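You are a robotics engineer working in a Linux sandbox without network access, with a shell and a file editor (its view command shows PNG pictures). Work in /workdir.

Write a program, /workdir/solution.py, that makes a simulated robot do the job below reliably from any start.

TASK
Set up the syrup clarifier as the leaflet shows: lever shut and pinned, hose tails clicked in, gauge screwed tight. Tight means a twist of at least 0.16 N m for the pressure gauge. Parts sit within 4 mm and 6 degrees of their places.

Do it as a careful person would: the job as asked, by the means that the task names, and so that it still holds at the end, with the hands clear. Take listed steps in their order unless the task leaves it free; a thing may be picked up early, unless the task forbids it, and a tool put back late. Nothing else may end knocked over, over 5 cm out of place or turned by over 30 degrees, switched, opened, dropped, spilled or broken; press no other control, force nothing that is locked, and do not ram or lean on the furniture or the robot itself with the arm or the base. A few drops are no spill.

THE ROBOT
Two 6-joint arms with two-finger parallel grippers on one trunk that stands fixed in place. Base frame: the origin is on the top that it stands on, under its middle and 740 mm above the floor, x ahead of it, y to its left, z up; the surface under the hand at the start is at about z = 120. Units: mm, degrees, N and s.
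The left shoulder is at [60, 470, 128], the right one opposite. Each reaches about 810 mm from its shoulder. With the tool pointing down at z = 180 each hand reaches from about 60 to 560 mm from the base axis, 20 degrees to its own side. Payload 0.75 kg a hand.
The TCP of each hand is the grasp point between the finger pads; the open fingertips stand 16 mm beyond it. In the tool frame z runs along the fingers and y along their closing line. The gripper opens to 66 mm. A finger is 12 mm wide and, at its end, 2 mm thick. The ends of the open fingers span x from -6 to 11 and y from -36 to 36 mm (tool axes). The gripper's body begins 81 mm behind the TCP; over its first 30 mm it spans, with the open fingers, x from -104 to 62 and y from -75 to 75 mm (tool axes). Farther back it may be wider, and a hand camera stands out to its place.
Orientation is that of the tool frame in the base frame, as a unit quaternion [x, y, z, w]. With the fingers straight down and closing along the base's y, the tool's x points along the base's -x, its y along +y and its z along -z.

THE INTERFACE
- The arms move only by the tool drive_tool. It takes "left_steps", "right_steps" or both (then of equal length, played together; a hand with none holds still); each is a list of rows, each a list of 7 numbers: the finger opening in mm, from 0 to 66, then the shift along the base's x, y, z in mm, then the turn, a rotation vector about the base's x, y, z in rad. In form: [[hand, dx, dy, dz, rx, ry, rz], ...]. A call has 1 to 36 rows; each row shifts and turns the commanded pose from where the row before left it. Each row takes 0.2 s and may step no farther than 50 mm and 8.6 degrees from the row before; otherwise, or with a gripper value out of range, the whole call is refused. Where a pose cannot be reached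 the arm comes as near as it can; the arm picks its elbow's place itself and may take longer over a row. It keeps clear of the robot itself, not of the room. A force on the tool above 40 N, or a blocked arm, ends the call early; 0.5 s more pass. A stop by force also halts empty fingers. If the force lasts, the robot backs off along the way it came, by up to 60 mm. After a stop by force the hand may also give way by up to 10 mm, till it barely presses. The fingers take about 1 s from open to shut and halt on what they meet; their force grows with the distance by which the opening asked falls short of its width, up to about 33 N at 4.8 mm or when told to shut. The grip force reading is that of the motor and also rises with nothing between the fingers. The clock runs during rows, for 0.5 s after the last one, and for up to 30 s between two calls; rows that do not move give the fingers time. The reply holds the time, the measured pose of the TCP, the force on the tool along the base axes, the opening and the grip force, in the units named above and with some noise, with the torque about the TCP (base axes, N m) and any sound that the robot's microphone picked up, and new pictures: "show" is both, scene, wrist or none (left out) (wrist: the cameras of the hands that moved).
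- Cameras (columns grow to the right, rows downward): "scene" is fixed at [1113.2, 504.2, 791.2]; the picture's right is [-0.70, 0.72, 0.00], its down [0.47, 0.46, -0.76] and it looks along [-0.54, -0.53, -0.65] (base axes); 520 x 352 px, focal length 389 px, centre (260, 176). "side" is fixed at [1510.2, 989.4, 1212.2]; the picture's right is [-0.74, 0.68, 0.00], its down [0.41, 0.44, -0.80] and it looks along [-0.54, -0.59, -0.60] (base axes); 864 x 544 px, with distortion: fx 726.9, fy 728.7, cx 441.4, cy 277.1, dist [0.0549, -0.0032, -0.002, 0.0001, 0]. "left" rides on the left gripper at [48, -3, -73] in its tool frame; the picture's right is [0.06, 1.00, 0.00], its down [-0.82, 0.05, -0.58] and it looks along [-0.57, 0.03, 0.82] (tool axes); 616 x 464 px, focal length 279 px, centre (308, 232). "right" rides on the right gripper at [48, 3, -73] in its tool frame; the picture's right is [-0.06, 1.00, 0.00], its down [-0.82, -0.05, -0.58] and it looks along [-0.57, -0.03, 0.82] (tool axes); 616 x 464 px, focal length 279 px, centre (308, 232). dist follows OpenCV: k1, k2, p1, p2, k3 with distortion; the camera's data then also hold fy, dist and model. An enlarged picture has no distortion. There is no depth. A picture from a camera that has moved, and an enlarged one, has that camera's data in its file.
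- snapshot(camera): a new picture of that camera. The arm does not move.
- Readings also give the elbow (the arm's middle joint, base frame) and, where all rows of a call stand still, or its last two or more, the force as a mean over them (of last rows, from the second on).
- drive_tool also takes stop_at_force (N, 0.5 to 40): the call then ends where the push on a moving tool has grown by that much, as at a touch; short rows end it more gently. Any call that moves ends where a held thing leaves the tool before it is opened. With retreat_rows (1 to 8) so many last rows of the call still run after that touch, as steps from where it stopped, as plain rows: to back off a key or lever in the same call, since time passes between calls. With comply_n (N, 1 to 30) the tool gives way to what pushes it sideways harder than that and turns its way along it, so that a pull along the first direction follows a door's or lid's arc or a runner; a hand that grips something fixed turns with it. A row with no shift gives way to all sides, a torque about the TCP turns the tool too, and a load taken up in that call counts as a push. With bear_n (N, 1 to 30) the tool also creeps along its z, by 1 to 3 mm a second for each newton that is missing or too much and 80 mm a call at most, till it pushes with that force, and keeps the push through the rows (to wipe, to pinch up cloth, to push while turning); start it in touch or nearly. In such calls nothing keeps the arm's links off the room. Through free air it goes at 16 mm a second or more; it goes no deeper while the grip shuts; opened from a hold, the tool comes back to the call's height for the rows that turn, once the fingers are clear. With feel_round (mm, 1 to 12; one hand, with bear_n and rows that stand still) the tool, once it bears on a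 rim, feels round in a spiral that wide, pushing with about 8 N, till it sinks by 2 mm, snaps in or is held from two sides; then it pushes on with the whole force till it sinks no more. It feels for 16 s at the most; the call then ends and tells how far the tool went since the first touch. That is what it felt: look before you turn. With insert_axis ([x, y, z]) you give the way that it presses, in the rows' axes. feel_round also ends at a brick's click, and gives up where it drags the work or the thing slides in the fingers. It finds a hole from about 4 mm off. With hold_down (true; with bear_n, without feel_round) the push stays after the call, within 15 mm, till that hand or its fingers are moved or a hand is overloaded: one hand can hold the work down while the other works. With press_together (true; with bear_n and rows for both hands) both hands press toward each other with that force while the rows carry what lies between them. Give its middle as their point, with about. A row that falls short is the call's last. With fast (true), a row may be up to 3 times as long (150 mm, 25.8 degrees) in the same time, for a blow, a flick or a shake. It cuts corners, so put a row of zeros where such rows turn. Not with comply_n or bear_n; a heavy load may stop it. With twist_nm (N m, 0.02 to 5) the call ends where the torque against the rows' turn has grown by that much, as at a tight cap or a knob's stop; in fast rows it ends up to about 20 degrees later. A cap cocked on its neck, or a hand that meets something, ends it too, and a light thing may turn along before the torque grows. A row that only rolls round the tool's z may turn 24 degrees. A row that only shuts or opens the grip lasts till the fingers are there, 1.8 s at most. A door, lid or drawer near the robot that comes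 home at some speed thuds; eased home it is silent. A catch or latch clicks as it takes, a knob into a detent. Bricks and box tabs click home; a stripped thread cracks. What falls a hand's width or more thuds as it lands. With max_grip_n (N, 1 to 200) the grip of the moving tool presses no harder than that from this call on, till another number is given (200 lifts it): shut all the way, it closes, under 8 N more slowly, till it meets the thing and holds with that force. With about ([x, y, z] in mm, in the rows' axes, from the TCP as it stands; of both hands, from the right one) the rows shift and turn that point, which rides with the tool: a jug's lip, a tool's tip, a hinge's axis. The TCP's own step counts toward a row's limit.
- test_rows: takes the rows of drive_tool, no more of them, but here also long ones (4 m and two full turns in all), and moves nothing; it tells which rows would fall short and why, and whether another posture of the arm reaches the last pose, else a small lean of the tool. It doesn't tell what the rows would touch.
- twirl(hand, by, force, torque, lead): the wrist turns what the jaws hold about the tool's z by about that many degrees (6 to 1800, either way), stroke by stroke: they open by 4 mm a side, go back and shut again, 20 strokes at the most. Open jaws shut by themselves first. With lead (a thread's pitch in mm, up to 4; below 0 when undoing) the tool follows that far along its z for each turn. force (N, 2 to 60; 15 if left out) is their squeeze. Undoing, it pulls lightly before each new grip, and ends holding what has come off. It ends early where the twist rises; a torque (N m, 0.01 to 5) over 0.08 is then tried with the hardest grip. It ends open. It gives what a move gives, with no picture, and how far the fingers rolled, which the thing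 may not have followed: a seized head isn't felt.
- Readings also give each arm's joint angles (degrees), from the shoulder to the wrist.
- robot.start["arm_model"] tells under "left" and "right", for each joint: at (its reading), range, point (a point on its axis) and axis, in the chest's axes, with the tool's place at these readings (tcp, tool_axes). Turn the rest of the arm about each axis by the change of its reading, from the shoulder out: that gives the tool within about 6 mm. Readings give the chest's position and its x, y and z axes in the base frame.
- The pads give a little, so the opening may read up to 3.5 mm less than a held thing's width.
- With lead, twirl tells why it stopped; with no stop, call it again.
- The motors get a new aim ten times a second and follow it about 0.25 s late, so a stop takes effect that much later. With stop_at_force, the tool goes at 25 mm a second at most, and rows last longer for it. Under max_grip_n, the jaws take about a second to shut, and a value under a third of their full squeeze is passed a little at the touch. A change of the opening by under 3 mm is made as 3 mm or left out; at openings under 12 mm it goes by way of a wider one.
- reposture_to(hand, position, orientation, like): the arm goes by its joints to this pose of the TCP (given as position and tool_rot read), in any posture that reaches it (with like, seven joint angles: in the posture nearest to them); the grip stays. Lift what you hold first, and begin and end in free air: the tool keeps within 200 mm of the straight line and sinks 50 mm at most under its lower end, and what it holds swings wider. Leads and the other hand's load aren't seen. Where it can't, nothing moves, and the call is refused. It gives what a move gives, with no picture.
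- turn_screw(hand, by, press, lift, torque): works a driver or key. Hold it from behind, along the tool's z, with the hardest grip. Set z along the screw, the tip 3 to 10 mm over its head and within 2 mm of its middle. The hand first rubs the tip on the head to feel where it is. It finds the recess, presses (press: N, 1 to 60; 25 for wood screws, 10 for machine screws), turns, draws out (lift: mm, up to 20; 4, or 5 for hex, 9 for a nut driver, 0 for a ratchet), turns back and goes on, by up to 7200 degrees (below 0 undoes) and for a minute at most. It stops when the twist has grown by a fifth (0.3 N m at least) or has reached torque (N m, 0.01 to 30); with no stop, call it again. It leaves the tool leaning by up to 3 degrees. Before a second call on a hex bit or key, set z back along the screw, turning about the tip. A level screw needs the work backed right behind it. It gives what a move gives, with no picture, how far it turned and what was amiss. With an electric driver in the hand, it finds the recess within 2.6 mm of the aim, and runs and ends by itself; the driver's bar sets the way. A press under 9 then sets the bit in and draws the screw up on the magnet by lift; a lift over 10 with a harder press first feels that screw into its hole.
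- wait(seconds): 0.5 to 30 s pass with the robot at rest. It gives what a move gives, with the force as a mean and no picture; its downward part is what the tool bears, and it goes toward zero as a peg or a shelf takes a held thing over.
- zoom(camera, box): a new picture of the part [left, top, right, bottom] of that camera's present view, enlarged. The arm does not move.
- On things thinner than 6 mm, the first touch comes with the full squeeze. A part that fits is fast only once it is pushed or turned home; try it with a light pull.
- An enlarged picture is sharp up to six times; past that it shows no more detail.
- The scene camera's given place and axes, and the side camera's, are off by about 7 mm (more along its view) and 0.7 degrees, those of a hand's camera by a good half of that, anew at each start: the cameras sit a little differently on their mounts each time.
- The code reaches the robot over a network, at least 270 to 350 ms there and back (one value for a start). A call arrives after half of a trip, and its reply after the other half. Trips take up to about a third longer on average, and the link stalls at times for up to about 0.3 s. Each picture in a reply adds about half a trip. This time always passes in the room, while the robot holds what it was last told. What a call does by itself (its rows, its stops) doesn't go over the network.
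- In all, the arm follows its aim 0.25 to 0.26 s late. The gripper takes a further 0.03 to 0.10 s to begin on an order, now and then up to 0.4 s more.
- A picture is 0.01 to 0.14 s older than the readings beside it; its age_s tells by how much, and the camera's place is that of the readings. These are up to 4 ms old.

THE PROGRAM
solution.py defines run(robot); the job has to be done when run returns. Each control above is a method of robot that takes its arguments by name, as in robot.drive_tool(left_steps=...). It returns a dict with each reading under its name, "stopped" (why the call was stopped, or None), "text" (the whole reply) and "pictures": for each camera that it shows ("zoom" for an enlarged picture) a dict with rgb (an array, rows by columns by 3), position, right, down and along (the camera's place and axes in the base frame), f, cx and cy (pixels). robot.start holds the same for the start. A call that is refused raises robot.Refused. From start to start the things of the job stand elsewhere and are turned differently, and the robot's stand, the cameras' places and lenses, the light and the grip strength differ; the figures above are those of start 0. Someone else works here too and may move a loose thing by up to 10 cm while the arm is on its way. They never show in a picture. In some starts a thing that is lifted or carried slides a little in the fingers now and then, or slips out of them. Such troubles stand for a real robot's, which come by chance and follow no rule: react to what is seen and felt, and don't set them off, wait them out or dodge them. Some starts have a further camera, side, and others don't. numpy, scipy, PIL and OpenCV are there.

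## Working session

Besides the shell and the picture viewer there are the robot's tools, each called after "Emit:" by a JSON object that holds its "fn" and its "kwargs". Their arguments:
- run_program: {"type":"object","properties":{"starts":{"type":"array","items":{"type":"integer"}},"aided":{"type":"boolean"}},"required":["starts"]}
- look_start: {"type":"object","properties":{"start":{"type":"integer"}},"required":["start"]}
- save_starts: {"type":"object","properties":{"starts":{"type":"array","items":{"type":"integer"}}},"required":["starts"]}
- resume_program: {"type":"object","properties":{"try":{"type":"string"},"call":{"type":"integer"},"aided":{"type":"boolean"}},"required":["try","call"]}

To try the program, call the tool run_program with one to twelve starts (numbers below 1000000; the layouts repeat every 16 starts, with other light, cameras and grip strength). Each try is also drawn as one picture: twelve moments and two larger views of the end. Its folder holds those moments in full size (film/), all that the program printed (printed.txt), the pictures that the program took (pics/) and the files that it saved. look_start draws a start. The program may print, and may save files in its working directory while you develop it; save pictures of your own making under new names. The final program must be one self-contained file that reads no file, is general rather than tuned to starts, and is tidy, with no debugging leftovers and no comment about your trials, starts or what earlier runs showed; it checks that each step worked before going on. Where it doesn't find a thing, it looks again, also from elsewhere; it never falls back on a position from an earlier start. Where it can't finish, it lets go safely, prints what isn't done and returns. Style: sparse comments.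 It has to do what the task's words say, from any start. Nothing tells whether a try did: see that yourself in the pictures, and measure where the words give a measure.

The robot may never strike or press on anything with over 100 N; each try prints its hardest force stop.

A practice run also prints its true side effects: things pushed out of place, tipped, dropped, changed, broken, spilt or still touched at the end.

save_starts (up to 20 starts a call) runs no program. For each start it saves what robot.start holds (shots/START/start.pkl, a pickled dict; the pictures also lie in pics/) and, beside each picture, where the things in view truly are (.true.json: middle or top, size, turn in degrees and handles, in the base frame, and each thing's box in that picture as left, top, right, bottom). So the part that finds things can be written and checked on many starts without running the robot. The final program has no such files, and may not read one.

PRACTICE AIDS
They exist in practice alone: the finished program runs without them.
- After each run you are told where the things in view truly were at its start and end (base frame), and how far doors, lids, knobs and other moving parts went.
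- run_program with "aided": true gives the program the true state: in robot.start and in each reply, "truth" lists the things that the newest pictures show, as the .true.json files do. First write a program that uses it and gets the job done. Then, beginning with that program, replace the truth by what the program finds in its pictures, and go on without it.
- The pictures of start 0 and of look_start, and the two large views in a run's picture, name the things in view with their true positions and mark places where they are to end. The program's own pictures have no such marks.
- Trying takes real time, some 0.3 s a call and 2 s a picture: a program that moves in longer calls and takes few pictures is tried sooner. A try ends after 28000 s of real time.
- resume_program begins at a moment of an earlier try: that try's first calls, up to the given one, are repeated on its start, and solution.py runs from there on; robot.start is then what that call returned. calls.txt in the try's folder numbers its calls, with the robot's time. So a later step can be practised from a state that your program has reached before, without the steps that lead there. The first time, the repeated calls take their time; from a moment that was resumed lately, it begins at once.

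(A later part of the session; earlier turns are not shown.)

```bash
cd /workdir; cat src/e_cell.py src/f_loose.py
```

```text
# ---------------------------------------------------------------- the robot and what it knows of the table

REGIONS = {'press': (340, 720, -240, 200), 'rack': (340, 720, -540, -140), 'tray': (320, 740, 140, 540)}
UPRIGHT = [rz(yaw) for yaw in range(0, 360, 4)]
PARKED = {'left': at(300, 480, 290) @ leaning(0, 5), 'right': at(300, -450, 290) @ leaning(0, 5)}


class Cell:
    def __init__(self, robot):
        self.robot, self.readings = robot, dict(robot.start)
        self.calibration = Calibration(robot.start)
        self.scene = View('scene', robot.start['pictures']['scene'])
        self.left, self.right = Arm(self, 'left'), Arm(self, 'right')
        self.shapes, self.sounds = {}, []
        # Each part: its shape, what carries it (None for the table) and its pose there.
        self.parts = {'press': (PRESS, 'press', at()), 'rack': (RACK, 'rack', at()), 'tray': (TRAY, 'tray', at()),
                      'lever': (LEVER, 'press', at(*PIVOT) @ rz(LEVER_OPEN)), 'gauge': (GAUGE, 'tray', TRAY_SEATS['gauge'])}
        self.parts.update({c: (TAILS[c], 'tray', TRAY_SEATS[c]) for c in SOCKETS}, pan=(PAN, 'lost', at()), pin=(PIN, 'lost', at()))
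        self.parts.update({f'{kind} {i}': (PLATES[kind], 'rack', rack_slot(i)) for i, kind in enumerate(RACKED)})

    def call(self, tool, **arguments):
        reply = getattr(self.robot, tool)(**arguments)
        self.readings.update(reply)
        if reply.get('heard'):
            self.sounds.append(reply['heard'])
        for arm in (self.left, self.right):
            if reply.get('stopped'):
                arm.halt()
            if arm.load and arm.width < max(arm.held - 3.5, 0.5 * arm.held - 0.4):
                name, arm.load = arm.load, None
                self.put(name, 'lost')
                raise Trouble(f'the {name} has slipped out of the fingers')
        return reply

    def drive(self, ways, **options):
        """Plays joint waypoints for one arm or both. Gives why it was stopped, if it was."""
        rows = []
        for i in range(max(map(len, ways.values()))):
            steps = np.array([arm.step(way[min(i, len(way) - 1)]) for arm, way in ways.items()])
            parts = int(max(norm(steps[:, :3]).max() / 45, norm(steps[:, 3:]).max() / 0.14)) + 1
            rows += [steps / parts] * parts
        for first in range(0, len(rows), 36):
            steps = {arm.side + '_steps': [[arm.opening, *row[k].tolist()] for row in rows[first:first + 36]] for k, arm in enumerate(ways)}
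            stopped = self.call('drive_tool', **steps, **options)['stopped']
            if stopped:
                return stopped
        return None

    def grip(self, openings, **options):
        for arm, opening in openings.items():
            arm.opening = float(opening)
        self.call('drive_tool', **{arm.side + '_steps': [[arm.opening, 0, 0, 0, 0, 0, 0]] * 2 for arm in openings}, **options)

    def relax(self, *arms):
        """Takes the command back to where the arms are, so that they press on nothing."""
        ways = {arm: np.linspace(arm.aim + arm.trim, arm.joints, 4)[1:] for arm in arms}
        for arm in arms:
            arm.trim = np.zeros(6)
        self.drive(ways)

    def frame(self, name):
        if name in SHOULDERS:
            return getattr(self, name).pose
        return at() if name in (None, 'lost') else flat(*self.calibration[name])

    def where(self, name):
        _, carrier, T = self.parts[name]
        return self.frame(carrier) @ T

    def put(self, name, carrier, T=None):
        T = self.where(name) if T is None else T
        self.parts[name] = (self.parts[name][0], carrier, inv(self.frame(carrier)) @ T)

    def hand(self, width):
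        key = 2 * round(width / 2)
        if key not in self.shapes:
            self.shapes[key] = hand_shape(key)
        return self.shapes[key]

    def whole(self, carrier):
        """One shape for a large thing with all that it carries."""
        on = [(shape, T) for shape, c, T in self.parts.values() if c == carrier]
        key = (carrier, b''.join(T.tobytes() for _, T in on))
        if key not in self.shapes:
            self.shapes[key] = Shape([p for shape, T in on for p in moved(T, shape.pieces)])
        return self.shapes[key]

    def things(self, *but):
        return [(shape, self.where(name)) for name, (shape, carrier, _) in self.parts.items()
                if name not in but and carrier not in (*but, 'lost')]

    def obstacles(self, arm, *but):
        other = self.right if arm is self.left else self.left
        return self.things(arm.side, *but) + [(self.hand(other.width), other.pose)]

    def room(self, arm, T, obstacles, width=None, limit=25.0):
        gap = clearance(self.hand(arm.opening if width is None else width), T, obstacles, limit)
        for shape, carrier, U in self.parts.values():
            if carrier == arm.side:
                gap = clearance(shape, T @ U, obstacles, gap)
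        q = inverse(arm.side, T)
        gap = clearance(UPPER_ARM_SHAPE, upper_arm(arm.side, q), obstacles, gap)
        return clearance(FOREARM_SHAPE, forearm(arm.side, q), obstacles, gap)

    # -------- moving

    def travel(self, arm, T, opening=None):
        """Goes to the pose by the lowest way that keeps clear of everything."""
        obstacles, start, goal = self.obstacles(arm), arm.aim, inverse(arm.side, T)
        arm.opening = arm.opening if opening is None else float(opening)
        up = np.array([0, -1.0, 0, 0, 0, 0])
        ends = [self.room(arm, forward(arm.side, q), obstacles, limit=40) for q in (start, goal)]
        best = (-np.inf, None)
        for a, b in sorted(itertools.product((0, 6, 13, 22), repeat=2), key=sum):
            way = arm.sweep([start] + [q + k * up for q, k in ((start, a), (goal, b)) if k] + [goal])
            spare = np.inf
            for i, q in enumerate(way):
                wanted = min(30, ends[0] + 4 * i - 1, ends[1] + 4 * (len(way) - 2 - i) - 1)
                spare = min(spare, self.room(arm, forward(arm.side, q), obstacles, limit=30) - wanted)
                if spare < best[0]:
                    break
            if spare > best[0]:
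                best = spare, way
            if spare >= 0:
                break
        arm.trim = np.zeros(6)
        stopped = self.drive({arm: best[1]})
        if stopped:
            raise Trouble(f'the {arm.side} arm was stopped on its way: {stopped}')
        trace('   travel', arm.side, arm.adrift, arm.pose[:3, 3] - T[:3, 3])
        if arm.adrift or norm(arm.pose[:3, 3] - T[:3, 3]) > 8:
            arm.anchor()
            trace('   anchored', arm.pose[:3, 3] - T[:3, 3])

    def park(self, arm):
        if norm(untwist(inv(arm.pose) @ PARKED[arm.side])) > 40:
            self.travel(arm, PARKED[arm.side])

    # -------- looking

    def picture(self, camera, target=None, radius=None):
        """A new view, enlarged to a ball of that radius round the target if one is given."""
        arm = getattr(self, camera) if camera in SHOULDERS else None
        zoom = 1
        if target is not None:
            view = self.scene if arm is None else View(camera, self.robot.start['pictures'][camera])
            view.pose = self.calibration.camera(view, self.calibration.x) if arm is None else self.eye(arm, arm.pose)
            zoom = min(6.0, view.size[1] * norm(target - view.pose[:3, 3]) / view.f / (2 * radius))
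        if zoom > 1.2:
            half = view.size / zoom / 2
            u = np.clip(view.project(target), half, view.size - half)
            view = View(camera, self.call('zoom', camera=camera, box=np.r_[u - half, u + half].tolist())['pictures']['zoom'])
        else:
            view = View(camera, self.call('snapshot', camera=camera)['pictures'][camera])
        view.pose = self.calibration.camera(view, self.calibration.x)
        view.hands = [(self.hand(a.width), a.pose) for a in (self.left, self.right) if a is not arm]
        if arm:
            view.hands.append((Shape(self.hand(arm.width).pieces[5:], 20), self.calibration.tool(view, self.calibration.x)))
        return view

    def eye(self, arm, T):
        return T @ self.calibration.mounts[arm.side] @ twist(self.calibration[arm.side + ' camera'])

    def replace(self, view):
        """Brings a view's pose up to date with the calibration."""
        view.pose = self.calibration.camera(view, self.calibration.x)
        if view.camera in SHOULDERS:
            view.hands[-1] = (view.hands[-1][0], self.calibration.tool(view, self.calibration.x))
        return view

    def observe(self, view, name):
        """Finds a large thing near its known place, and learns from that. Gives whether it was there."""
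        shape, T, others = self.whole(name), self.frame(name), self.things(name)
        spread = 4 * self.calibration.spread(self.replace(view), name)
        doubt = np.sqrt(spread.diagonal()[:3].max()) * view.f / norm(T[:3, 3] - view.pose[:3, 3])
        for wide in (True,) if doubt > 6 else (False, True):
            wider = spread + spread_of(4, 4, 0, 0, 0, 1.5) * wide
            starts = align(shape, T, view, wider, others, int(np.clip(2 * doubt, 28, 75))) if wide else [T]
            U, information, share = best_fit(shape, starts, [view], wider, others)
            U, information, share = fit(shape, U, [view], wider, others) if wide else (U, information, share)
            trace('observe', name, view.camera, wide, doubt, share, untwist(inv(T) @ U))
            if share > (0.55 if wide else 0.6) and self.calibration.update(view, name, inv(view.pose) @ U, information):
                self.replace(view)
                return True
        return False

    def find(self, name):
        """Looks for a large thing all over its part of the table."""
        x0, x1, y0, y1 = REGIONS[name]
        view = self.picture('scene', np.array([(x0 + x1) / 2, (y0 + y1) / 2, 60]), 250)
        for score, T in search(self.whole(name), view, REGIONS[name], UPRIGHT, count=2):
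            self.calibration.loosen(name, 6, 3, T)
            trace('find', name, score, self.calibration[name])
            if self.observe(view, name):
                return True
        return False

    def look(self, camera, name):
        """Checks on a large thing that was touched, or may have been moved."""
        view = self.picture(camera)
        for _ in range(3):
            before = self.calibration[name].copy()
            self.calibration.loosen(name, 2, 1)
            if not self.observe(view, name):
                self.relocate(name)
            elif norm((self.calibration[name] - before) * (1, 1, 2)) < 1.5:
                break
        return view

    def relocate(self, name):
        """Finds a large thing again that may have moved."""
        self.calibration.loosen(name, 4, 2)
        middle = apply(self.frame(name), self.whole(name).middle)
        if not (self.observe(self.picture('scene', middle, 190), name) or self.find(name)):
            raise Trouble(f'the {name} is not to be seen')

    def outlooks(self, arm, target, distance, tilts=(10, 25, 40, 55), turns=(-40, -20, 0, 20, 40), rolls=(0, 70, -70, 150, -150),
                 above=13):
        """Tool poses from which the hand's camera has the target so many degrees above its middle."""
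        for tilt, aside, roll in itertools.product(tilts, turns, rolls):
            T = leaning(arm.radial(target) + aside, tilt, roll)
            T = at(*(target - apply(self.eye(arm, T), rx(above)[:3, 2] * distance))) @ T
            if strain(arm.side, T) < 1:
                yield T

    def watch(self, arm, points, distance, direction, avoid=(), gap=25, above=16, unlike=()):
        """Brings the hand's camera to where it sees the points, as nearly along the direction as it can, unlike earlier views."""
        points, direction = np.array(points, float), np.array(direction, float) / norm(direction)
        target, obstacles = points.mean(0), self.obstacles(arm) + list(avoid)
        poses = list(self.outlooks(arm, target, distance, range(-10, 61, 10), range(-75, 76, 15), (0, 50, -50), above))

        def merit(T):
            eye = self.eye(arm, T)[:3, 3]
            alike = sum(max(0, 0.55 - norm(eye - view.pose[:3, 3]) / distance) for view in unlike)
            return (target - eye) @ direction / distance - 4 * alike - 0.1 * strain(arm.side, T) - 0.0003 * abs(inverse(arm.side, T)[5])

        def hidden(T):
            eye = self.eye(arm, T)[:3, 3]
            return np.mean(np.any([s.hides(apply(inv(U), eye), apply(inv(U), points), 0) for s, U in obstacles], 0))

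        fair = (T for T in sorted(poses, key=merit, reverse=True) if self.room(arm, T, obstacles, limit=gap) >= gap)
        options = list(itertools.islice(fair, 12))
        if not options:
            raise Trouble(f'the {arm.side} hand finds no place to look from')
        self.travel(arm, max(options, key=lambda T: merit(T) - hidden(T)), None if arm.load else 66)

    def refit(self, name, views, spread, wide=False, radii=(8, 6, 4, 3, 2.5)):
        """Finds a part near its known pose. Gives the share of its edges that were met."""
        shape, T, others = self.parts[name][0], self.where(name), self.things(name)
        starts = [T] + (align(shape, T, views[0], spread, others) if wide else [])
        U, _, share = best_fit(shape, starts, views, spread, others, radii)
        trace('refit', name, share, untwist(inv(T) @ U))
        if share > 0.4:
            self.put(name, self.parts[name][1], U)
        return share

    def study(self, arm, name, target, count, taken):
        """Looks at a large thing from postures unlike those taken so far."""
        obstacles = self.obstacles(arm)
        poses = [T for T in self.outlooks(arm, target, 250) if self.room(arm, T, obstacles, limit=50) >= 45]
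        views = []
        for _ in range(count):
            if not poses:
                break
            novelty = lambda T: min(norm((inverse(arm.side, T) - q) * (2, 2, 1, 1, 1, 0.4)) for q in taken)
            first = lambda T: -abs(inverse(arm.side, T)[5]) - 30 * strain(arm.side, T)
            T = max(poses, key=novelty if taken else first)
            taken.append(inverse(arm.side, T))
            self.travel(arm, T)
            view = self.picture(arm.side)
            if self.observe(view, name):
                views.append(view)
        return views

    def find_fingers(self, arm):
        view = self.picture(arm.side)
        view.hands = []
        shape, T = finger_ends(arm.width), self.calibration.tool(view, self.calibration.x)
        spread = self.calibration.spread(view, 'fingers')
        T, information, share = best_fit(shape, align(shape, T, view, spread, (), 55), [view], spread)
        trace('fingers', share, untwist(inv(arm.pose) @ T))
        return share > 0.4 and self.calibration.update(view, 'fingers', inv(view.pose) @ T, information * 0.1)

    def survey(self):
        for arm in (self.left, self.right):
            high = at(z=max(0, 330 - arm.pose[2, 3])) @ arm.pose
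            self.drive({arm: arm.sweep([arm.aim, inverse(arm.side, high), inverse(arm.side, PARKED[arm.side])])})
            arm.anchor()
            self.find_fingers(arm)
        for name in REGIONS:
            if not self.find(name):
                raise Trouble(f'the {name} is not to be seen')
        view = self.picture('scene', np.array([260, 20, 110.0]), 360)
        stances = [rz(yaw) for yaw in range(50, 132, 2)]
        self.parts['leaflet'] = (LEAFLET, None, search(LEAFLET, view, (120, 360, -220, 240), stances, cell=3)[0][1])
        for arm, name, middle in ((self.right, 'rack', (0, 0, 90)), (self.left, 'tray', (-40, 0, 20))):
            taken = []
            self.study(arm, name, apply(self.frame(name), middle), 4, taken)
            self.study(arm, 'press', apply(self.frame('press'), (24, -12, 90)), 3, taken)
            self.park(arm)
        spread, others = spread_of(15, 15, 1, 0.3, 0.3, 2), self.things('leaflet')
        T, _, share = best_fit(LEAFLET, align(LEAFLET, self.where('leaflet'), self.replace(view), spread, others), [view], spread, others)
        trace('leaflet', share, untwist(T))
        self.put('leaflet', None, T)


# ---------------------------------------------------------------- finding loose parts

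LOOSE_REGION = (330, 720, -140, 560)


def blobs(views, colour, region, heights, others, size, cell):
    """Places where all views that should show it have a patch of the colour and about this size, best first."""
    xs, ys = np.arange(*region[:2], cell), np.arange(*region[2:], cell)
    disc = lambda mm: cv2.getStructuringElement(cv2.MORPH_ELLIPSE, (2 * int(mm / cell / 2) + 1,) * 2)
    scores = []
    for z in heights:
        total, count = 0, 0
        grid = np.stack([*np.meshgrid(xs[::2], ys[::2], indexing='ij'), np.full((len(xs[::2]), len(ys[::2])), z)], -1)
        for view in views:
            image = view.level(z, xs, ys)
            if colour == 'black':
                patch = np.minimum(cv2.morphologyEx(np.log(image[..., 1] + 10), cv2.MORPH_BLACKHAT, disc(2 * size)), 0.7) / 0.7
                patch *= np.clip((150 - image.max(-1)) / 60, 0, 1)
            else:
                patch = colour_score(image, colour)
            patch = cv2.GaussianBlur(cv2.morphologyEx(patch, cv2.MORPH_OPEN, disc(0.6 * size)), (0, 0), 0.25 * size / cell)
            shown = view.shows(grid.reshape(-1, 3), others).reshape(grid.shape[:2]).astype(np.float32)
            shown = cv2.resize(shown, None, fx=2, fy=2)[:len(xs), :len(ys)]
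            total, count = total + shown * np.sqrt(patch), count + shown
        scores.append(total / np.maximum(count + 0.3, 2.3))
    scores, found = np.array(scores), []
    while len(found) < 3 and scores.max() > 0.3:
        k, i, j = np.unravel_index(scores.argmax(), scores.shape)
        found.append((scores.max(), np.array([xs[i], ys[j], heights[k]])))
        scores[:, np.hypot(xs[:, None] - xs[i], ys - ys[j]) < 1.5 * size] = 0
    return found


def scan(shape, poses, views, others, span, count):
    """Slides each pose through a cube, rates it by the edges in all views, and fits the best. Gives a pose and its share of edges."""
    grid = np.mgrid[-span:span + 0.1:1.25, -span:span + 0.1:1.25, -span:span + 0.1:1.25].reshape(3, -1).T
    middle, layers = np.mean([apply(T, shape.middle) for T in poses], 0), []
    grid = grid[grid[:, 2] + middle[2] > -5]
    for view in views:
        shifts = np.round(view.project(middle + grid) - view.project(middle)).astype(int)
        reach = min(np.abs(shifts).max(), 90)
        layers.append((view, [np.pad(e, reach + 80) for e in edge_scores(view.image)], reach, np.clip(shifts + reach, 0, 2 * reach)))
    found = []
    for T in poses:
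        total = np.where(grid[:, 2] + apply(T, shape.skin)[:, 2].min() > -3, 0.0, -9.0)
        for view, maps, reach, shifts in layers:
            _, u, normal = view.outline(shape, T)
            k = some(len(u), 160)
            corners = zip(u[k].round().astype(int) + 80, direction_bin(normal[k, 0], normal[k, 1]))
            if len(k) > 12:
                total += sum(maps[b][y:y + 2 * reach + 1, x:x + 2 * reach + 1] for (x, y), b in corners)[shifts[:, 1], shifts[:, 0]] / len(k)
        found.append((total.max(), at(*grid[total.argmax()]) @ T))
    resting = (T for _, T in sorted(found, key=lambda f: -f[0]) if -5 < clearance(shape, T, others, 9) < 8)
    fits = [fit(shape, T, views, spread_of(2, 2, 2, 5, 5, 5), others, (6, 5, 4, 3, 2.5)) for T in itertools.islice(resting, count)]
    shown = lambda T: sum(len(v.outline(shape, T, others)[0]) for v in views) / (1 + sum(len(shape.visible(apply(inv(T), v.pose[:3, 3]))) for v in views))
    return max(((T, share * min(1, shown(T) + 0.25)) for T, _, share in fits), key=lambda f: f[1], default=(poses[0], 0.0))


def head_of(shape):
    """The colour, middle and size of a small part's coloured body."""
    piece = [p for p in shape.pieces if p.colour][-1]
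    corners = np.r_[piece.low, piece.high]
    return piece.colour, corners.mean(0), np.ptp(corners, axis=0).max()


def guess_small(cell, name, views):
    colour, middle, size = head_of(cell.parts[name][0])
    found = blobs(views, colour, LOOSE_REGION, (9, 20, 33, 48), cell.things(name), size, 2.0)
    trace('blobs', name, *found)
    return [at(*point - middle) for _, point in found]


def resolve_small(cell, name, T, views):
    shape = cell.parts[name][0]
    middle = head_of(shape)[1]
    turns = [rz(yaw) for yaw in range(0, 180, 15)] + [rz(yaw) @ ry(tilt) for yaw in range(0, 360, 8) for tilt in (70, 80, 90, 100, 110)]
    return scan(shape, [at(*apply(T, middle)) @ U @ at(*-middle) for U in turns], views, cell.things(name), 28, 10)


def guess_pan(cell, name, views):
    others = cell.things(name) + [(Shape([box(-90, 138, -95, 70, 0, 60)], 10), cell.frame('press'))]
    stances = [rz(yaw) @ U for yaw in range(0, 360, 7) for U in (at(), at(z=11), at(z=9) @ ry(14), at(z=9) @ ry(-14))]
    starts = [T for view in views for _, T in search(PAN, view, LOOSE_REGION, stances, 3.0, 6) if clearance(PAN, T, others, 0) > -9]
    found = []
    for T, _, share in sorted((fit(PAN, T, views, spread_of(4, 4, 4, 5, 10, 4), cell.things(name)) for T in starts), key=lambda f: -f[2]):
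        if share > 0.3 and all(norm(T[:3, 3] - U[:3, 3]) > 20 for U in found):
            found.append(T)
            trace('pan guess', share, T[:3, 3])
    return found[:3]


def resolve_pan(cell, name, T, views):
    turns = itertools.product((-4, -2, 0, 2, 4, 176, 178, 180, 182, 184), (-8, -4, 0, 4, 8), (-18, -12, -6, 0, 6, 12, 18))
    others = cell.things(name)
    T, _ = scan(PAN, [at(*T[:3, 3]) @ rz(yaw_of(T) + a) @ rx(b) @ ry(c) for a, b, c in turns], views, others, 15, 8)
    ends = [fit(PAN, T @ rz(a), views, spread_of(2, 2, 2, 2, 3, 2), others) for a in (0, 180)]
    tabs = [fit(PAN_TAB, U, views, spread_of(1, 1, 1, 1, 1, 0.3), others + [(PAN, U)], (5, 3, 2.5))[2] for U, _, _ in ends]
    trace('  tabs', tabs, [e[2] for e in ends])
    T, _, share = ends[int(np.argmax(tabs))]
    return T, share * (max(tabs) > 0.3)


def two_views(cell, target, distance, aside, radius=None):
    views = []
    for a in (-aside, aside):
        direction = rz(cell.left.radial(target) + a)[:3, 0] * 0.6 - (0, 0, 1)
        cell.watch(cell.left, [target], distance, direction, gap=40, unlike=views)
        views.append(cell.picture('left', target if radius else None, radius))
    return views


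def seek(cell, name):
    """Finds a loose part: where it was last, else all over the table."""
    shape, carrier, _ = cell.parts[name]
    guess, resolve = (guess_pan, resolve_pan) if name == 'pan' else (guess_small, resolve_small)

    def guesses():
        if carrier != 'lost':
            yield last
        for x in (-50, -190, 90):
            cell.park(cell.left)
            middle = apply(cell.frame('tray'), (x, 0, 20))
            yield from guess(cell, name, [cell.picture('scene', middle, 220)] + two_views(cell, middle, 260, 30))

    last = cell.where(name)
    cell.put(name, 'lost')
    for T in guesses():
        views = two_views(cell, apply(T, shape.middle), 200, 50, 110)
        if clearance(shape, at(z=20) @ T, [(TRAY, at(z=20) @ cell.frame('tray'))], 20) < 15:
            for view in views:
                cell.observe(view, 'tray')
            views = [cell.replace(view) for view in views]
        for U in itertools.chain([T], (U for _ in range(name != 'pan') for U in guess(cell, name, views)[:2])):
            U, share = resolve(cell, name, U, views)
            trace('seek', name, share, apply(U, shape.middle), yaw_of(U), tilt_of(U))
            shot(f'seek{name}{cell.robot.n}', views[1], [(shape, U)], 1)
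            if share > 0.47:
                return cell.put(name, None, U)
    raise Trouble(f'the {name} is not to be found')
```

```bash
cd /workdir; cat src/f_press.py src/g_handling.py src/g_pan.py
```

```text
# ---------------------------------------------------------------- bringing the press within reach

OUTLINES = {'press': [(-95, -100), (143, -100), (165, 40), (143, 75), (-95, 75)], 'rack': rectangle(-150, 150, -78.5, 78.5),
            'tray': rectangle(-146, 45.4, -111, 111), 'leaflet': rectangle(-210, 210, -96.5, 96.5)}


def outline_of(name, T):
    return np.array(OUTLINES[name]) @ T[:2, :2].T + T[:2, 3]


def gaps(outline, others, places):
    """The least gap, seen from above, between the other convex outlines and this one at each place."""
    least = np.inf
    for other in others:
        sides = np.r_[np.roll(outline, 1, 0) - outline, other - np.roll(other, 1, 0)]
        axes = sides[:, ::-1] * (-1, 1) / norm(sides)[:, None]
        least = np.minimum(least, ((other @ axes.T).min(0) - (outline @ axes.T).max(0) - places @ axes.T).max(-1))
    return least


def press_at(x, y, yaw):
    return flat(x, y, yaw) @ inv(at(*PRESS_MIDDLE))


def place_of(T):
    return np.r_[apply(T, PRESS_MIDDLE)[:2], yaw_of(T)]


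# Points of the press with the distance from a shoulder up to which the work there is easy, and a weight.
REACH_FOR_STACK = [('left', (200, -175), 545, 1), ('right', (70, 164), 490, 1.2), ('right', (174, 40), 675, 1),
                   ('left', PORT, 660, 0.5), ('right', PORT, 540, 0.3)]
STACK_YAWS = range(100, 131, 3)
REACH_FOR_GAUGE = [('left', PORT, 640, 1), ('right', PORT, 525, 1)]

# Where the press can be pinched: the point, the direction of the closing line and the thickness.
HANDLES = [*(((x, y, 103), 90, 7.4) for x in (24, 52, 80, 116) for y in (-58, 58)),
           *(((x, 0, 120), 90, 33) for x in (-74, -54)), *(((-16, y, 125), 0, 32) for y in (-56, -34, 34, 56)),
           ((138.5, 42, 110), 0, 7.5), ((138.5, -64, 113), 0, 7.5), ((118.3, -36, 126), 0, 48)]


def neighbours(cell):
    return [outline_of(name, cell.where(name)) for name in ('rack', 'tray', 'leaflet')]


def awkwardness(needs, places, yaw):
    return sum(weight * np.maximum(0, norm(places + apply(press_at(0, 0, yaw), (*point, 0))[:2] - SHOULDERS[side][:2]) - easy) ** 2
               for side, point, easy, weight in needs)


def best_place(cell, needs, yaws):
    now, others = place_of(cell.frame('press')), neighbours(cell)
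    places = np.mgrid[370:600:3, -130:100:3].reshape(2, -1).T
    options = []
    for yaw in yaws:
        tight = np.maximum(0, 10 - gaps(outline_of('press', press_at(0, 0, yaw)), others, places))
        cost = awkwardness(needs, places, yaw) + 30 * tight ** 2 + 1.5 * norm(places - now[:2]) + 2 * abs(wrap(yaw - now[2]))
        options.append((cost.min(), *places[cost.argmin()], yaw))
    return np.array(min(options)[1:], float)


def press_way(cell, goal):
    """Places (x, y, yaw) some 8 mm apart that lead the press to the goal, clear of its neighbours."""
    start, others, scale = place_of(cell.frame('press')), neighbours(cell), np.array([1, 1, 2.1])
    goal = np.r_[goal[:2], start[2] + wrap(goal[2] - start[2])]
    count = int(norm((goal - start) * scale) / 16) + 3

    def faults(x):
        way = np.vstack([start, x.reshape(-1, 3), goal])
        room = np.array([[gaps(outline_of('press', press_at(0, 0, p[2])), [o], p[:2]) for o in others] for p in way[1:-1]])
        return np.r_[(np.diff(way, axis=0) * scale).ravel(), 2 * np.maximum(0, 10 - room).ravel(), 0.5 * np.maximum(0, way[:, 0] - 550)]

    way = np.vstack([start, least_squares(faults, np.linspace(start, goal, count)[1:-1].ravel(), diff_step=1e-3, max_nfev=25).x.reshape(-1, 3), goal])
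    length = np.r_[0, np.cumsum(norm(np.diff(way, axis=0) * scale))]
    marks = np.linspace(0, length[-1], int(length[-1] / 8) + 2)
    return np.stack([np.interp(marks, length, way[:, j]) for j in range(3)], 1)


def choose_handles(cell, way):
    """A hold for each hand, far apart, that lasts as far along the way as can be. Gives them and that length."""
    poses, press = [press_at(*p) for p in way[::2]], [(cell.whole('press'), at(z=0))]
    around, options = cell.things('press'), {}
    for arm in (cell.left, cell.right):
        options[arm] = []
        for (point, closing, thick), tilt, cant, roll in itertools.product(HANDLES, range(-60, 61, 15), (0, -18, 18), (0, 180)):
            G = at(*point) @ leaning(closing + 90, tilt) @ rx(cant) @ rz(roll)
            strains = list(itertools.takewhile(lambda s: s < 0.9, (strain(arm.side, P @ G) for P in poses)))
            if strains and strain(arm.side, poses[0] @ G @ at(z=-40)) < 1 and min(
                    clearance(cell.hand(thick + 16), G @ at(z=z), press) for z in (0, -20)) > 2:
                clear = lambda k: cell.room(arm, poses[k] @ G, around, thick + 16) > 10
                last = len(list(itertools.takewhile(clear, range(len(strains)))))
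                if last > 1 or last == len(poses):
                    options[arm].append((G, thick, last, np.mean(strains[:last]) + abs(cant) / 12))

    def merit(pair):
        (A, _, last_a, strain_a), (B, _, last_b, strain_b) = pair
        apart = norm(A[:2, 3] - B[:2, 3])
        return min(last_a, last_b, 9) + min(apart, 200) / 12 + min(0, apart - 135) / 5 - 1.5 * (strain_a + strain_b)

    for a, b in sorted(itertools.product(*options.values()), key=merit, reverse=True):
        if min(clearance(cell.hand(a[1] + 16), a[0] @ at(z=z), [(cell.hand(b[1] + 16), b[0] @ at(z=z))]) for z in (0, -40)) > 15:
            return {cell.left: a[:2], cell.right: b[:2]}, min(len(way), 2 * min(a[2], b[2]))
    raise Trouble('the hands find no hold on the press')


def drag(cell, holds, way):
    """Both hands take some of the press's weight and slide it along the way."""
    for arm, (G, thick) in holds.items():
        cell.travel(arm, cell.frame('press') @ G @ at(z=-40), thick + 16)
    cell.drive({arm: arm.line(cell.frame('press') @ G) for arm, (G, _) in holds.items()})
    cell.grip({arm: 0 for arm in holds})
    trace('held', [(arm.width, thick) for arm, (_, thick) in holds.items()])
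    held = {arm: inv(cell.frame('press')) @ arm.pose for arm in holds}

    def felt():
        (a, b), (c, d) = [G[:3, 3] for G in held.values()], [arm.pose[:3, 3] for arm in held]
        return flat(*(c + d)[:2] / 2, bearing(d - c) - bearing(b - a)) @ at(*-(a + b)[:2] / 2)

    if all(arm.width > thick - 4.5 for arm, (_, thick) in holds.items()):
        for places in [way[:1], *np.array_split(way[1:], len(way) // 3 + 1), way[-1:], way[-1:]]:
            ways = {arm: [inverse(arm.side, at(z=9) @ press_at(*p) @ G) for p in places for _ in range(2)] for arm, G in held.items()}
            stopped = cell.drive(ways) if len(places) else None
            trace('drag', places[-1:], place_of(felt()), *[np.r_[arm.force, arm.aim[0] - arm.joints[0], arm.trim[0], arm.width] for arm in held])
            if stopped:
                break
            for arm in held:
                lag = arm.aim[0] - arm.joints[0]
                arm.trim[0] = np.clip(arm.trim[0] + 1.5 * lag, -4.5 - lag, 4.5 - lag)
    cell.relax(*holds)
    cell.calibration.loosen('press', 3, 2, felt())
    cell.grip({arm: thick + 16 for arm, (_, thick) in holds.items()})
    cell.drive({arm: arm.line(arm.pose @ at(z=-45)) for arm in holds})


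def bring_press(cell, needs, yaws):
    goal = best_place(cell, needs, yaws)
    for _ in range(8):
        off = place_of(cell.frame('press')) - goal
        trace('press off', goal, off)
        if norm(off[:2]) < 12 and abs(wrap(off[2])) < 4.5:
            return
        way = press_way(cell, goal)
        holds, length = choose_handles(cell, way)
        drag(cell, holds, way[:length])
        for arm in holds:
            cell.park(arm)
        cell.relocate('press')


# ---------------------------------------------------------------- taking and letting go

LOOSE_SPREAD = spread_of(2, 2, 2, 2.5, 2.5, 2.5)


def plans(cell, arm, name, grips, routes, opening, gap):
    """The grips (cost, tool pose on the part) that the arm can carry along one of their routes (cost, poses of the part), easiest first."""
    X, obstacles, options = cell.where(name), cell.obstacles(arm, name), []
    for i, (cost, G) in enumerate(grips):
        here = max(strain(arm.side, T) for T in (X @ G, X @ G @ at(z=-40), at(z=30) @ X @ G))
        for extra, route in routes(G) if here < 1 else ():
            there = max(strain(arm.side, Y @ G) for Y in route)
            if there < 1:
                options.append((cost + extra + 0.6 * here + there, i, G, route))
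    free, cramped = lambda poses: all(cell.room(arm, T, obstacles, opening, gap) >= gap for T in poses), set()
    for cost, i, G, route in sorted(options, key=lambda o: o[0]):
        if i in cramped or not free(X @ G @ at(z=z) for z in (0, -20, -40)):
            cramped.add(i)
        elif free([Y @ G for Y in route[::-1]] + [route[-1] @ G @ at(z=-25)]):
            trace('plan', name, cost, 'tilts', 180 - tilt_of(X @ G), 180 - tilt_of(route[-1] @ G), 'grip', G[:3, 3], G[:3, 2], 'to', route[-1][:3, 3])
            yield G, route


def plan(cell, arm, name, grips, routes, opening, gap=1.5):
    return next(plans(cell, arm, name, grips, routes, opening, gap), None)


def expect(cell, name, views, spread):
    """Makes sure that a part is about where it should be, and takes its pose from the views."""
    if cell.refit(name, views, spread) < 0.5 and cell.refit(name, views, 3 * spread, wide=True) < 0.4:
        shot(f'missing{name}{cell.robot.n}', views[0], cell.things(), 1)
        if cell.parts[name][1] not in SHOULDERS:
            cell.put(name, None)
        raise Trouble(f'the {name} is not where it should be')


def approach(cell, arm, name, G, opening):
    """Goes to the part, looks at it once more and brings the open fingers to it."""
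    carrier, T = cell.parts[name][1], cell.where(name) @ G @ at(z=-45)
    cell.travel(arm, T, next((w for w in (66, 50) if cell.room(arm, T, cell.obstacles(arm), w) > 8), opening))
    view = cell.look(arm.side, carrier) if carrier else cell.picture(arm.side)
    expect(cell, name, [view], spread_of(1.5, 1.5, 0.3, 0.5, 0.5, 0.5) if carrier else LOOSE_SPREAD)
    shot(f'take{name}{cell.robot.n}', view, cell.things(), 1)
    T = cell.where(name) @ G
    arm.grip(opening)
    for goal, step in ((T @ at(z=-22), 7), (T, 5)):
        arm.move(goal, step)
        arm.settle(goal, within=1.2, tries=2)
    return T


def take(cell, arm, name, G, thick, spare=10):
    """Shuts on the part and lifts it a little."""
    T = approach(cell, arm, name, G, thick + spare)
    arm.grip(0)
    trace('take', name, arm.width, thick, untwist(inv(T) @ arm.pose))
    if not thick - 4 < arm.width < thick + 5:
        let_go(cell, arm, thick + spare)
        raise Trouble(f'the fingers missed the {name}')
    off = untwist(inv(arm.pose) @ T) * (1, 0, 1, 0, 1, 0)
    cell.put(name, arm.side, arm.pose @ twist(off) @ inv(G))
    arm.load, arm.held = name, arm.width
    arm.move(at(z=32) @ forward(arm.side, arm.aim), 5)


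def tool_for(cell, name, X):
    """The tool's pose that has the part in the hand at X."""
    return X @ inv(cell.parts[name][2])


def lower(cell, arm, poses, stride):
    """Lowers the held part through the poses in short calls, or till it touches. Gives how far above the last it is then."""
    way = []
    for X in poses:
        way += arm.line(tool_for(cell, arm.load, X), stride / 3, forward(arm.side, way[-1]) if way else None)
    lags = [0, 0]
    for i in range(0, len(way), 3):
        stopped = cell.drive({arm: way[i:i + 3]})
        lags.append(arm.pose[2, 3] - forward(arm.side, arm.aim)[2, 3])
        trace('     lower', cell.where(arm.load)[:3, 3] - X[:3, 3], lags[-1], arm.force)
        if stopped or lags[-1] > 9 or (i and lags[-1] > 4 and lags[-1] - lags[-2] > 0.5 * stride):
            break
    return cell.where(arm.load)[2, 3] - X[2, 3]


def let_go(cell, arm, opening, carrier=None, X=None, back=45):
    if arm.load:
        cell.put(arm.load, carrier, X)
        arm.load = None
    arm.grip(opening)
    arm.trim = np.zeros(6)
    arm.move(arm.pose @ at(z=-back), 10)


def resting_places(cell, name, stances):
    """Routes that set the part down on the free table beyond the tray; the stances are as seen from the left shoulder."""
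    shape, routes = cell.parts[name][0], []
    others = [(other, at(z=30) @ T) for other, T in cell.things(name)]
    for x, y, U in itertools.product((95, 140, 185), range(-90, 151, 40), stances):
        point = apply(cell.frame('tray'), (x, y, 0))
        Y = at(*point) @ rz(cell.left.radial(point)) @ U
        if x + shape.radius < 240 and clearance(shape, at(z=30) @ Y, others, 30) > 22:
            routes.append([at(z=45) @ Y, Y])
    return routes


def set_aside(cell, name, grips, routes, thick, spare=10):
    """Moves a part with the left hand by one of the routes. Gives whether there was a grip for that."""
    arm = cell.left
    found = plan(cell, arm, name, grips, lambda G: routes, thick + spare, 0.5)
    if found:
        G, (above, Y) = found
        take(cell, arm, name, G, thick, spare)
        expect(cell, name, [cell.picture('left')], LOOSE_SPREAD)
        cell.travel(arm, tool_for(cell, name, above))
        expect(cell, name, [cell.picture('left')], LOOSE_SPREAD)
        arm.move(tool_for(cell, name, at(z=10) @ Y), 7)
        lower(cell, arm, [at(z=-1) @ Y], 3)
        let_go(cell, arm, thick + 12, None, Y)
    return bool(found)


# ---------------------------------------------------------------- the drip pan

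TAB_GRIPS = [(abs(tilt - 35) / 200 + roll / 900, at(0, -76.7, 27) @ leaning(azimuth, tilt, roll) @ at(z=-8))
             for azimuth in (0, 180) for tilt in range(0, 66, 5) for roll in (0, 180)]
WALL_GRIPS = [(0.6 + abs(y + 10) / 100 + tilt / 200 + roll / 900,
               at(x, y, 3.5 + 8.5 * np.sin(np.radians(tilt)) * (0.2 if roll else 1)) @ leaning(azimuth, tilt, roll) @ at(z=-16))
              for x in (-32.7, 32.7) for y in (-45, -10, 25) for azimuth in (-90, 90) for tilt in range(0, 51, 10) for roll in (0, 180)]


def pan_at(cell, x, y, z, yaw=0):
    """The pan's pose with the middle of its nose at this point of the press."""
    return cell.frame('press') @ at(x, y, z) @ rz(yaw) @ at(y=-75.4)


def pan_routes(cell):
    return [((10 - end) / 60 + yaw / 300 + (down + 45) / 50,
             [pan_at(cell, 42, -92, 125, yaw), pan_at(cell, 42, -92, 22, yaw), pan_at(cell, 39, down, 15), pan_at(cell, 37, end, 5.2)])
            for yaw in (15, 30, 45) for down in (-45, -30) for end in (10, 0, -10, -20)]


def pan_places(cell):
    """Routes that lay the pan out of the press's way, turned so that the left hand can take its tab from the side, best first."""
    wanted = [G @ at(z=z) for _, G in TAB_GRIPS if -0.84 < G[0, 2] < -0.7 and G[2, 0] < 0 for z in (0, -45)]
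    routes = resting_places(cell, 'pan', [rz(yaw) for yaw in range(135, 226, 15)])
    return sorted(((max(strain('left', route[-1] @ G) for G in wanted), route) for route in routes), key=lambda r: r[0])[:25]


def stage_pan(cell):
    seek(cell, 'pan')
    if not set_aside(cell, 'pan', TAB_GRIPS + WALL_GRIPS, pan_places(cell), 2):
        raise Trouble('the left hand finds no grip on the pan')


def lay_pan(cell):
    """Sets the pan down with its nose in the guide."""
    arm = cell.left
    routes = pan_routes(cell)
    found = plan(cell, arm, 'pan', TAB_GRIPS, lambda G: routes, 12)
    if not found:
        stage_pan(cell)
        raise Trouble('the pan lay out of reach')
    G, route = found
    above, outside, inside, end = [inv(cell.frame('press')) @ Y for Y in route]
    take(cell, arm, 'pan', G, 2.6)
    expect(cell, 'pan', [cell.picture('left')], LOOSE_SPREAD)
    cell.travel(arm, tool_for(cell, 'pan', cell.frame('press') @ above))
    for Y in (outside, inside):
        expect(cell, 'pan', [cell.look('left', 'press')], LOOSE_SPREAD)
        if arm.move(tool_for(cell, 'pan', cell.frame('press') @ Y), 7):
            raise Trouble('the pan caught on its way in')
    arm.settle(tool_for(cell, 'pan', cell.frame('press') @ inside), apply(cell.parts['pan'][2], (0, 75, 0)))
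    short = lower(cell, arm, [at(z=-9) @ cell.frame('press') @ inside], 4)
    arm.move(tool_for(cell, 'pan', cell.frame('press') @ at(z=min(short, 3) + 0.5) @ end), 4)
    let_go(cell, arm, 12, 'press')


def see_pan(cell):
    """The pan's pose against its place in the press."""
    P = cell.frame('press')
    cell.watch(cell.left, apply(cell.where('pan'), [(0, -77, 30), (0, -40, 10)]), 220, P[:3, :3] @ (-0.5, 0.5, -1))
    view = cell.look('left', 'press')
    expect(cell, 'pan', [view], spread_of(2, 3, 1, 2, 1, 2))
    shot(f'seepan{cell.robot.n}', view, cell.things(), 1)
    X = inv(cell.frame('press') @ PAN_HOME) @ cell.where('pan')
    trace('pan at', untwist(X))
    return X


def choose_push(cell, y):
    """A finger's stance behind the tab and the opening that let it push the pan farthest from y. Gives them and that end."""
    arm, home, obstacles, options = cell.left, cell.frame('press') @ PAN_HOME, cell.obstacles(cell.left, 'pan'), []
    for azimuth, tilt, roll in itertools.product(range(150, 211, 10), range(20, 71, 10), (0, 20, -20, 40, -45, -90)):
        for opening in (0, 66) if roll > -45 else (0,):
            G = at(0, -78, 18) @ leaning(azimuth, tilt, roll) @ at(-3.5, opening / 2, -16)
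            if strain('left', home @ at(y=y - 18) @ G) < 1:
                back = next(d for d in itertools.count() if clearance(cell.hand(opening), at(y=-d, z=200) @ G, [(PAN, at(z=200))], 1) > 0)
                G = at(y=0.5 - back) @ G
                options.append((max(strain('left', home @ at(y=v) @ G) for v in (0, y - 12)) + back / 30, G, opening))
    for end in np.arange(0, y + 1, -12):
        for cost, G, opening in sorted(options, key=lambda o: o[0]):
            if cost < 1.5 and all(cell.room(arm, home @ at(y=v) @ G, obstacles, opening, 5) > 4 for v in (end + 2, (end + y) / 2, y - 12)):
                trace('push', G[:3, 3], G[:3, 2], cost, opening, end)
                return G, opening, end
    raise Trouble('the left hand finds no room to push the pan')


def push_pan(cell, y):
    """A finger pushes the tab toward the back stop."""
    arm, home = cell.left, cell.frame('press') @ PAN_HOME
    G, opening, end = choose_push(cell, y)
    start = home @ at(y=y - 12) @ G
    cell.travel(arm, start @ at(z=-45), opening)
    arm.move(start, 8)
    arm.settle(start, within=1.5, tries=2)
    arm.move(home @ at(y=end + 1) @ G, 4)
    arm.trim = arm.trim + arm.lead(4 * home[:3, 1])
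    cell.drive({arm: [arm.aim] * 2})
    trace('pushed', apply(inv(home), arm.pose[:3, 3]) - G[:3, 3])
    cell.put('pan', 'press', home @ at(y=min(0, apply(inv(home), arm.pose[:3, 3])[1] - G[1, 3])))
    arm.trim = np.zeros(6)
    arm.move(home @ at(y=end - 14) @ G, 7)
    arm.move(home @ at(y=end - 14) @ G @ at(z=-45), 10)


def slide_pan(cell):
    if cell.parts['pan'][1] != 'press':
        seek(cell, 'pan')
        lay_pan(cell)
    for _ in range(5):
        X = see_pan(cell)
        if X[1, 3] > -2 and tilt_of(X) < 3:
            return
        push_pan(cell, X[1, 3])
    raise Trouble('the pan does not go home')
```

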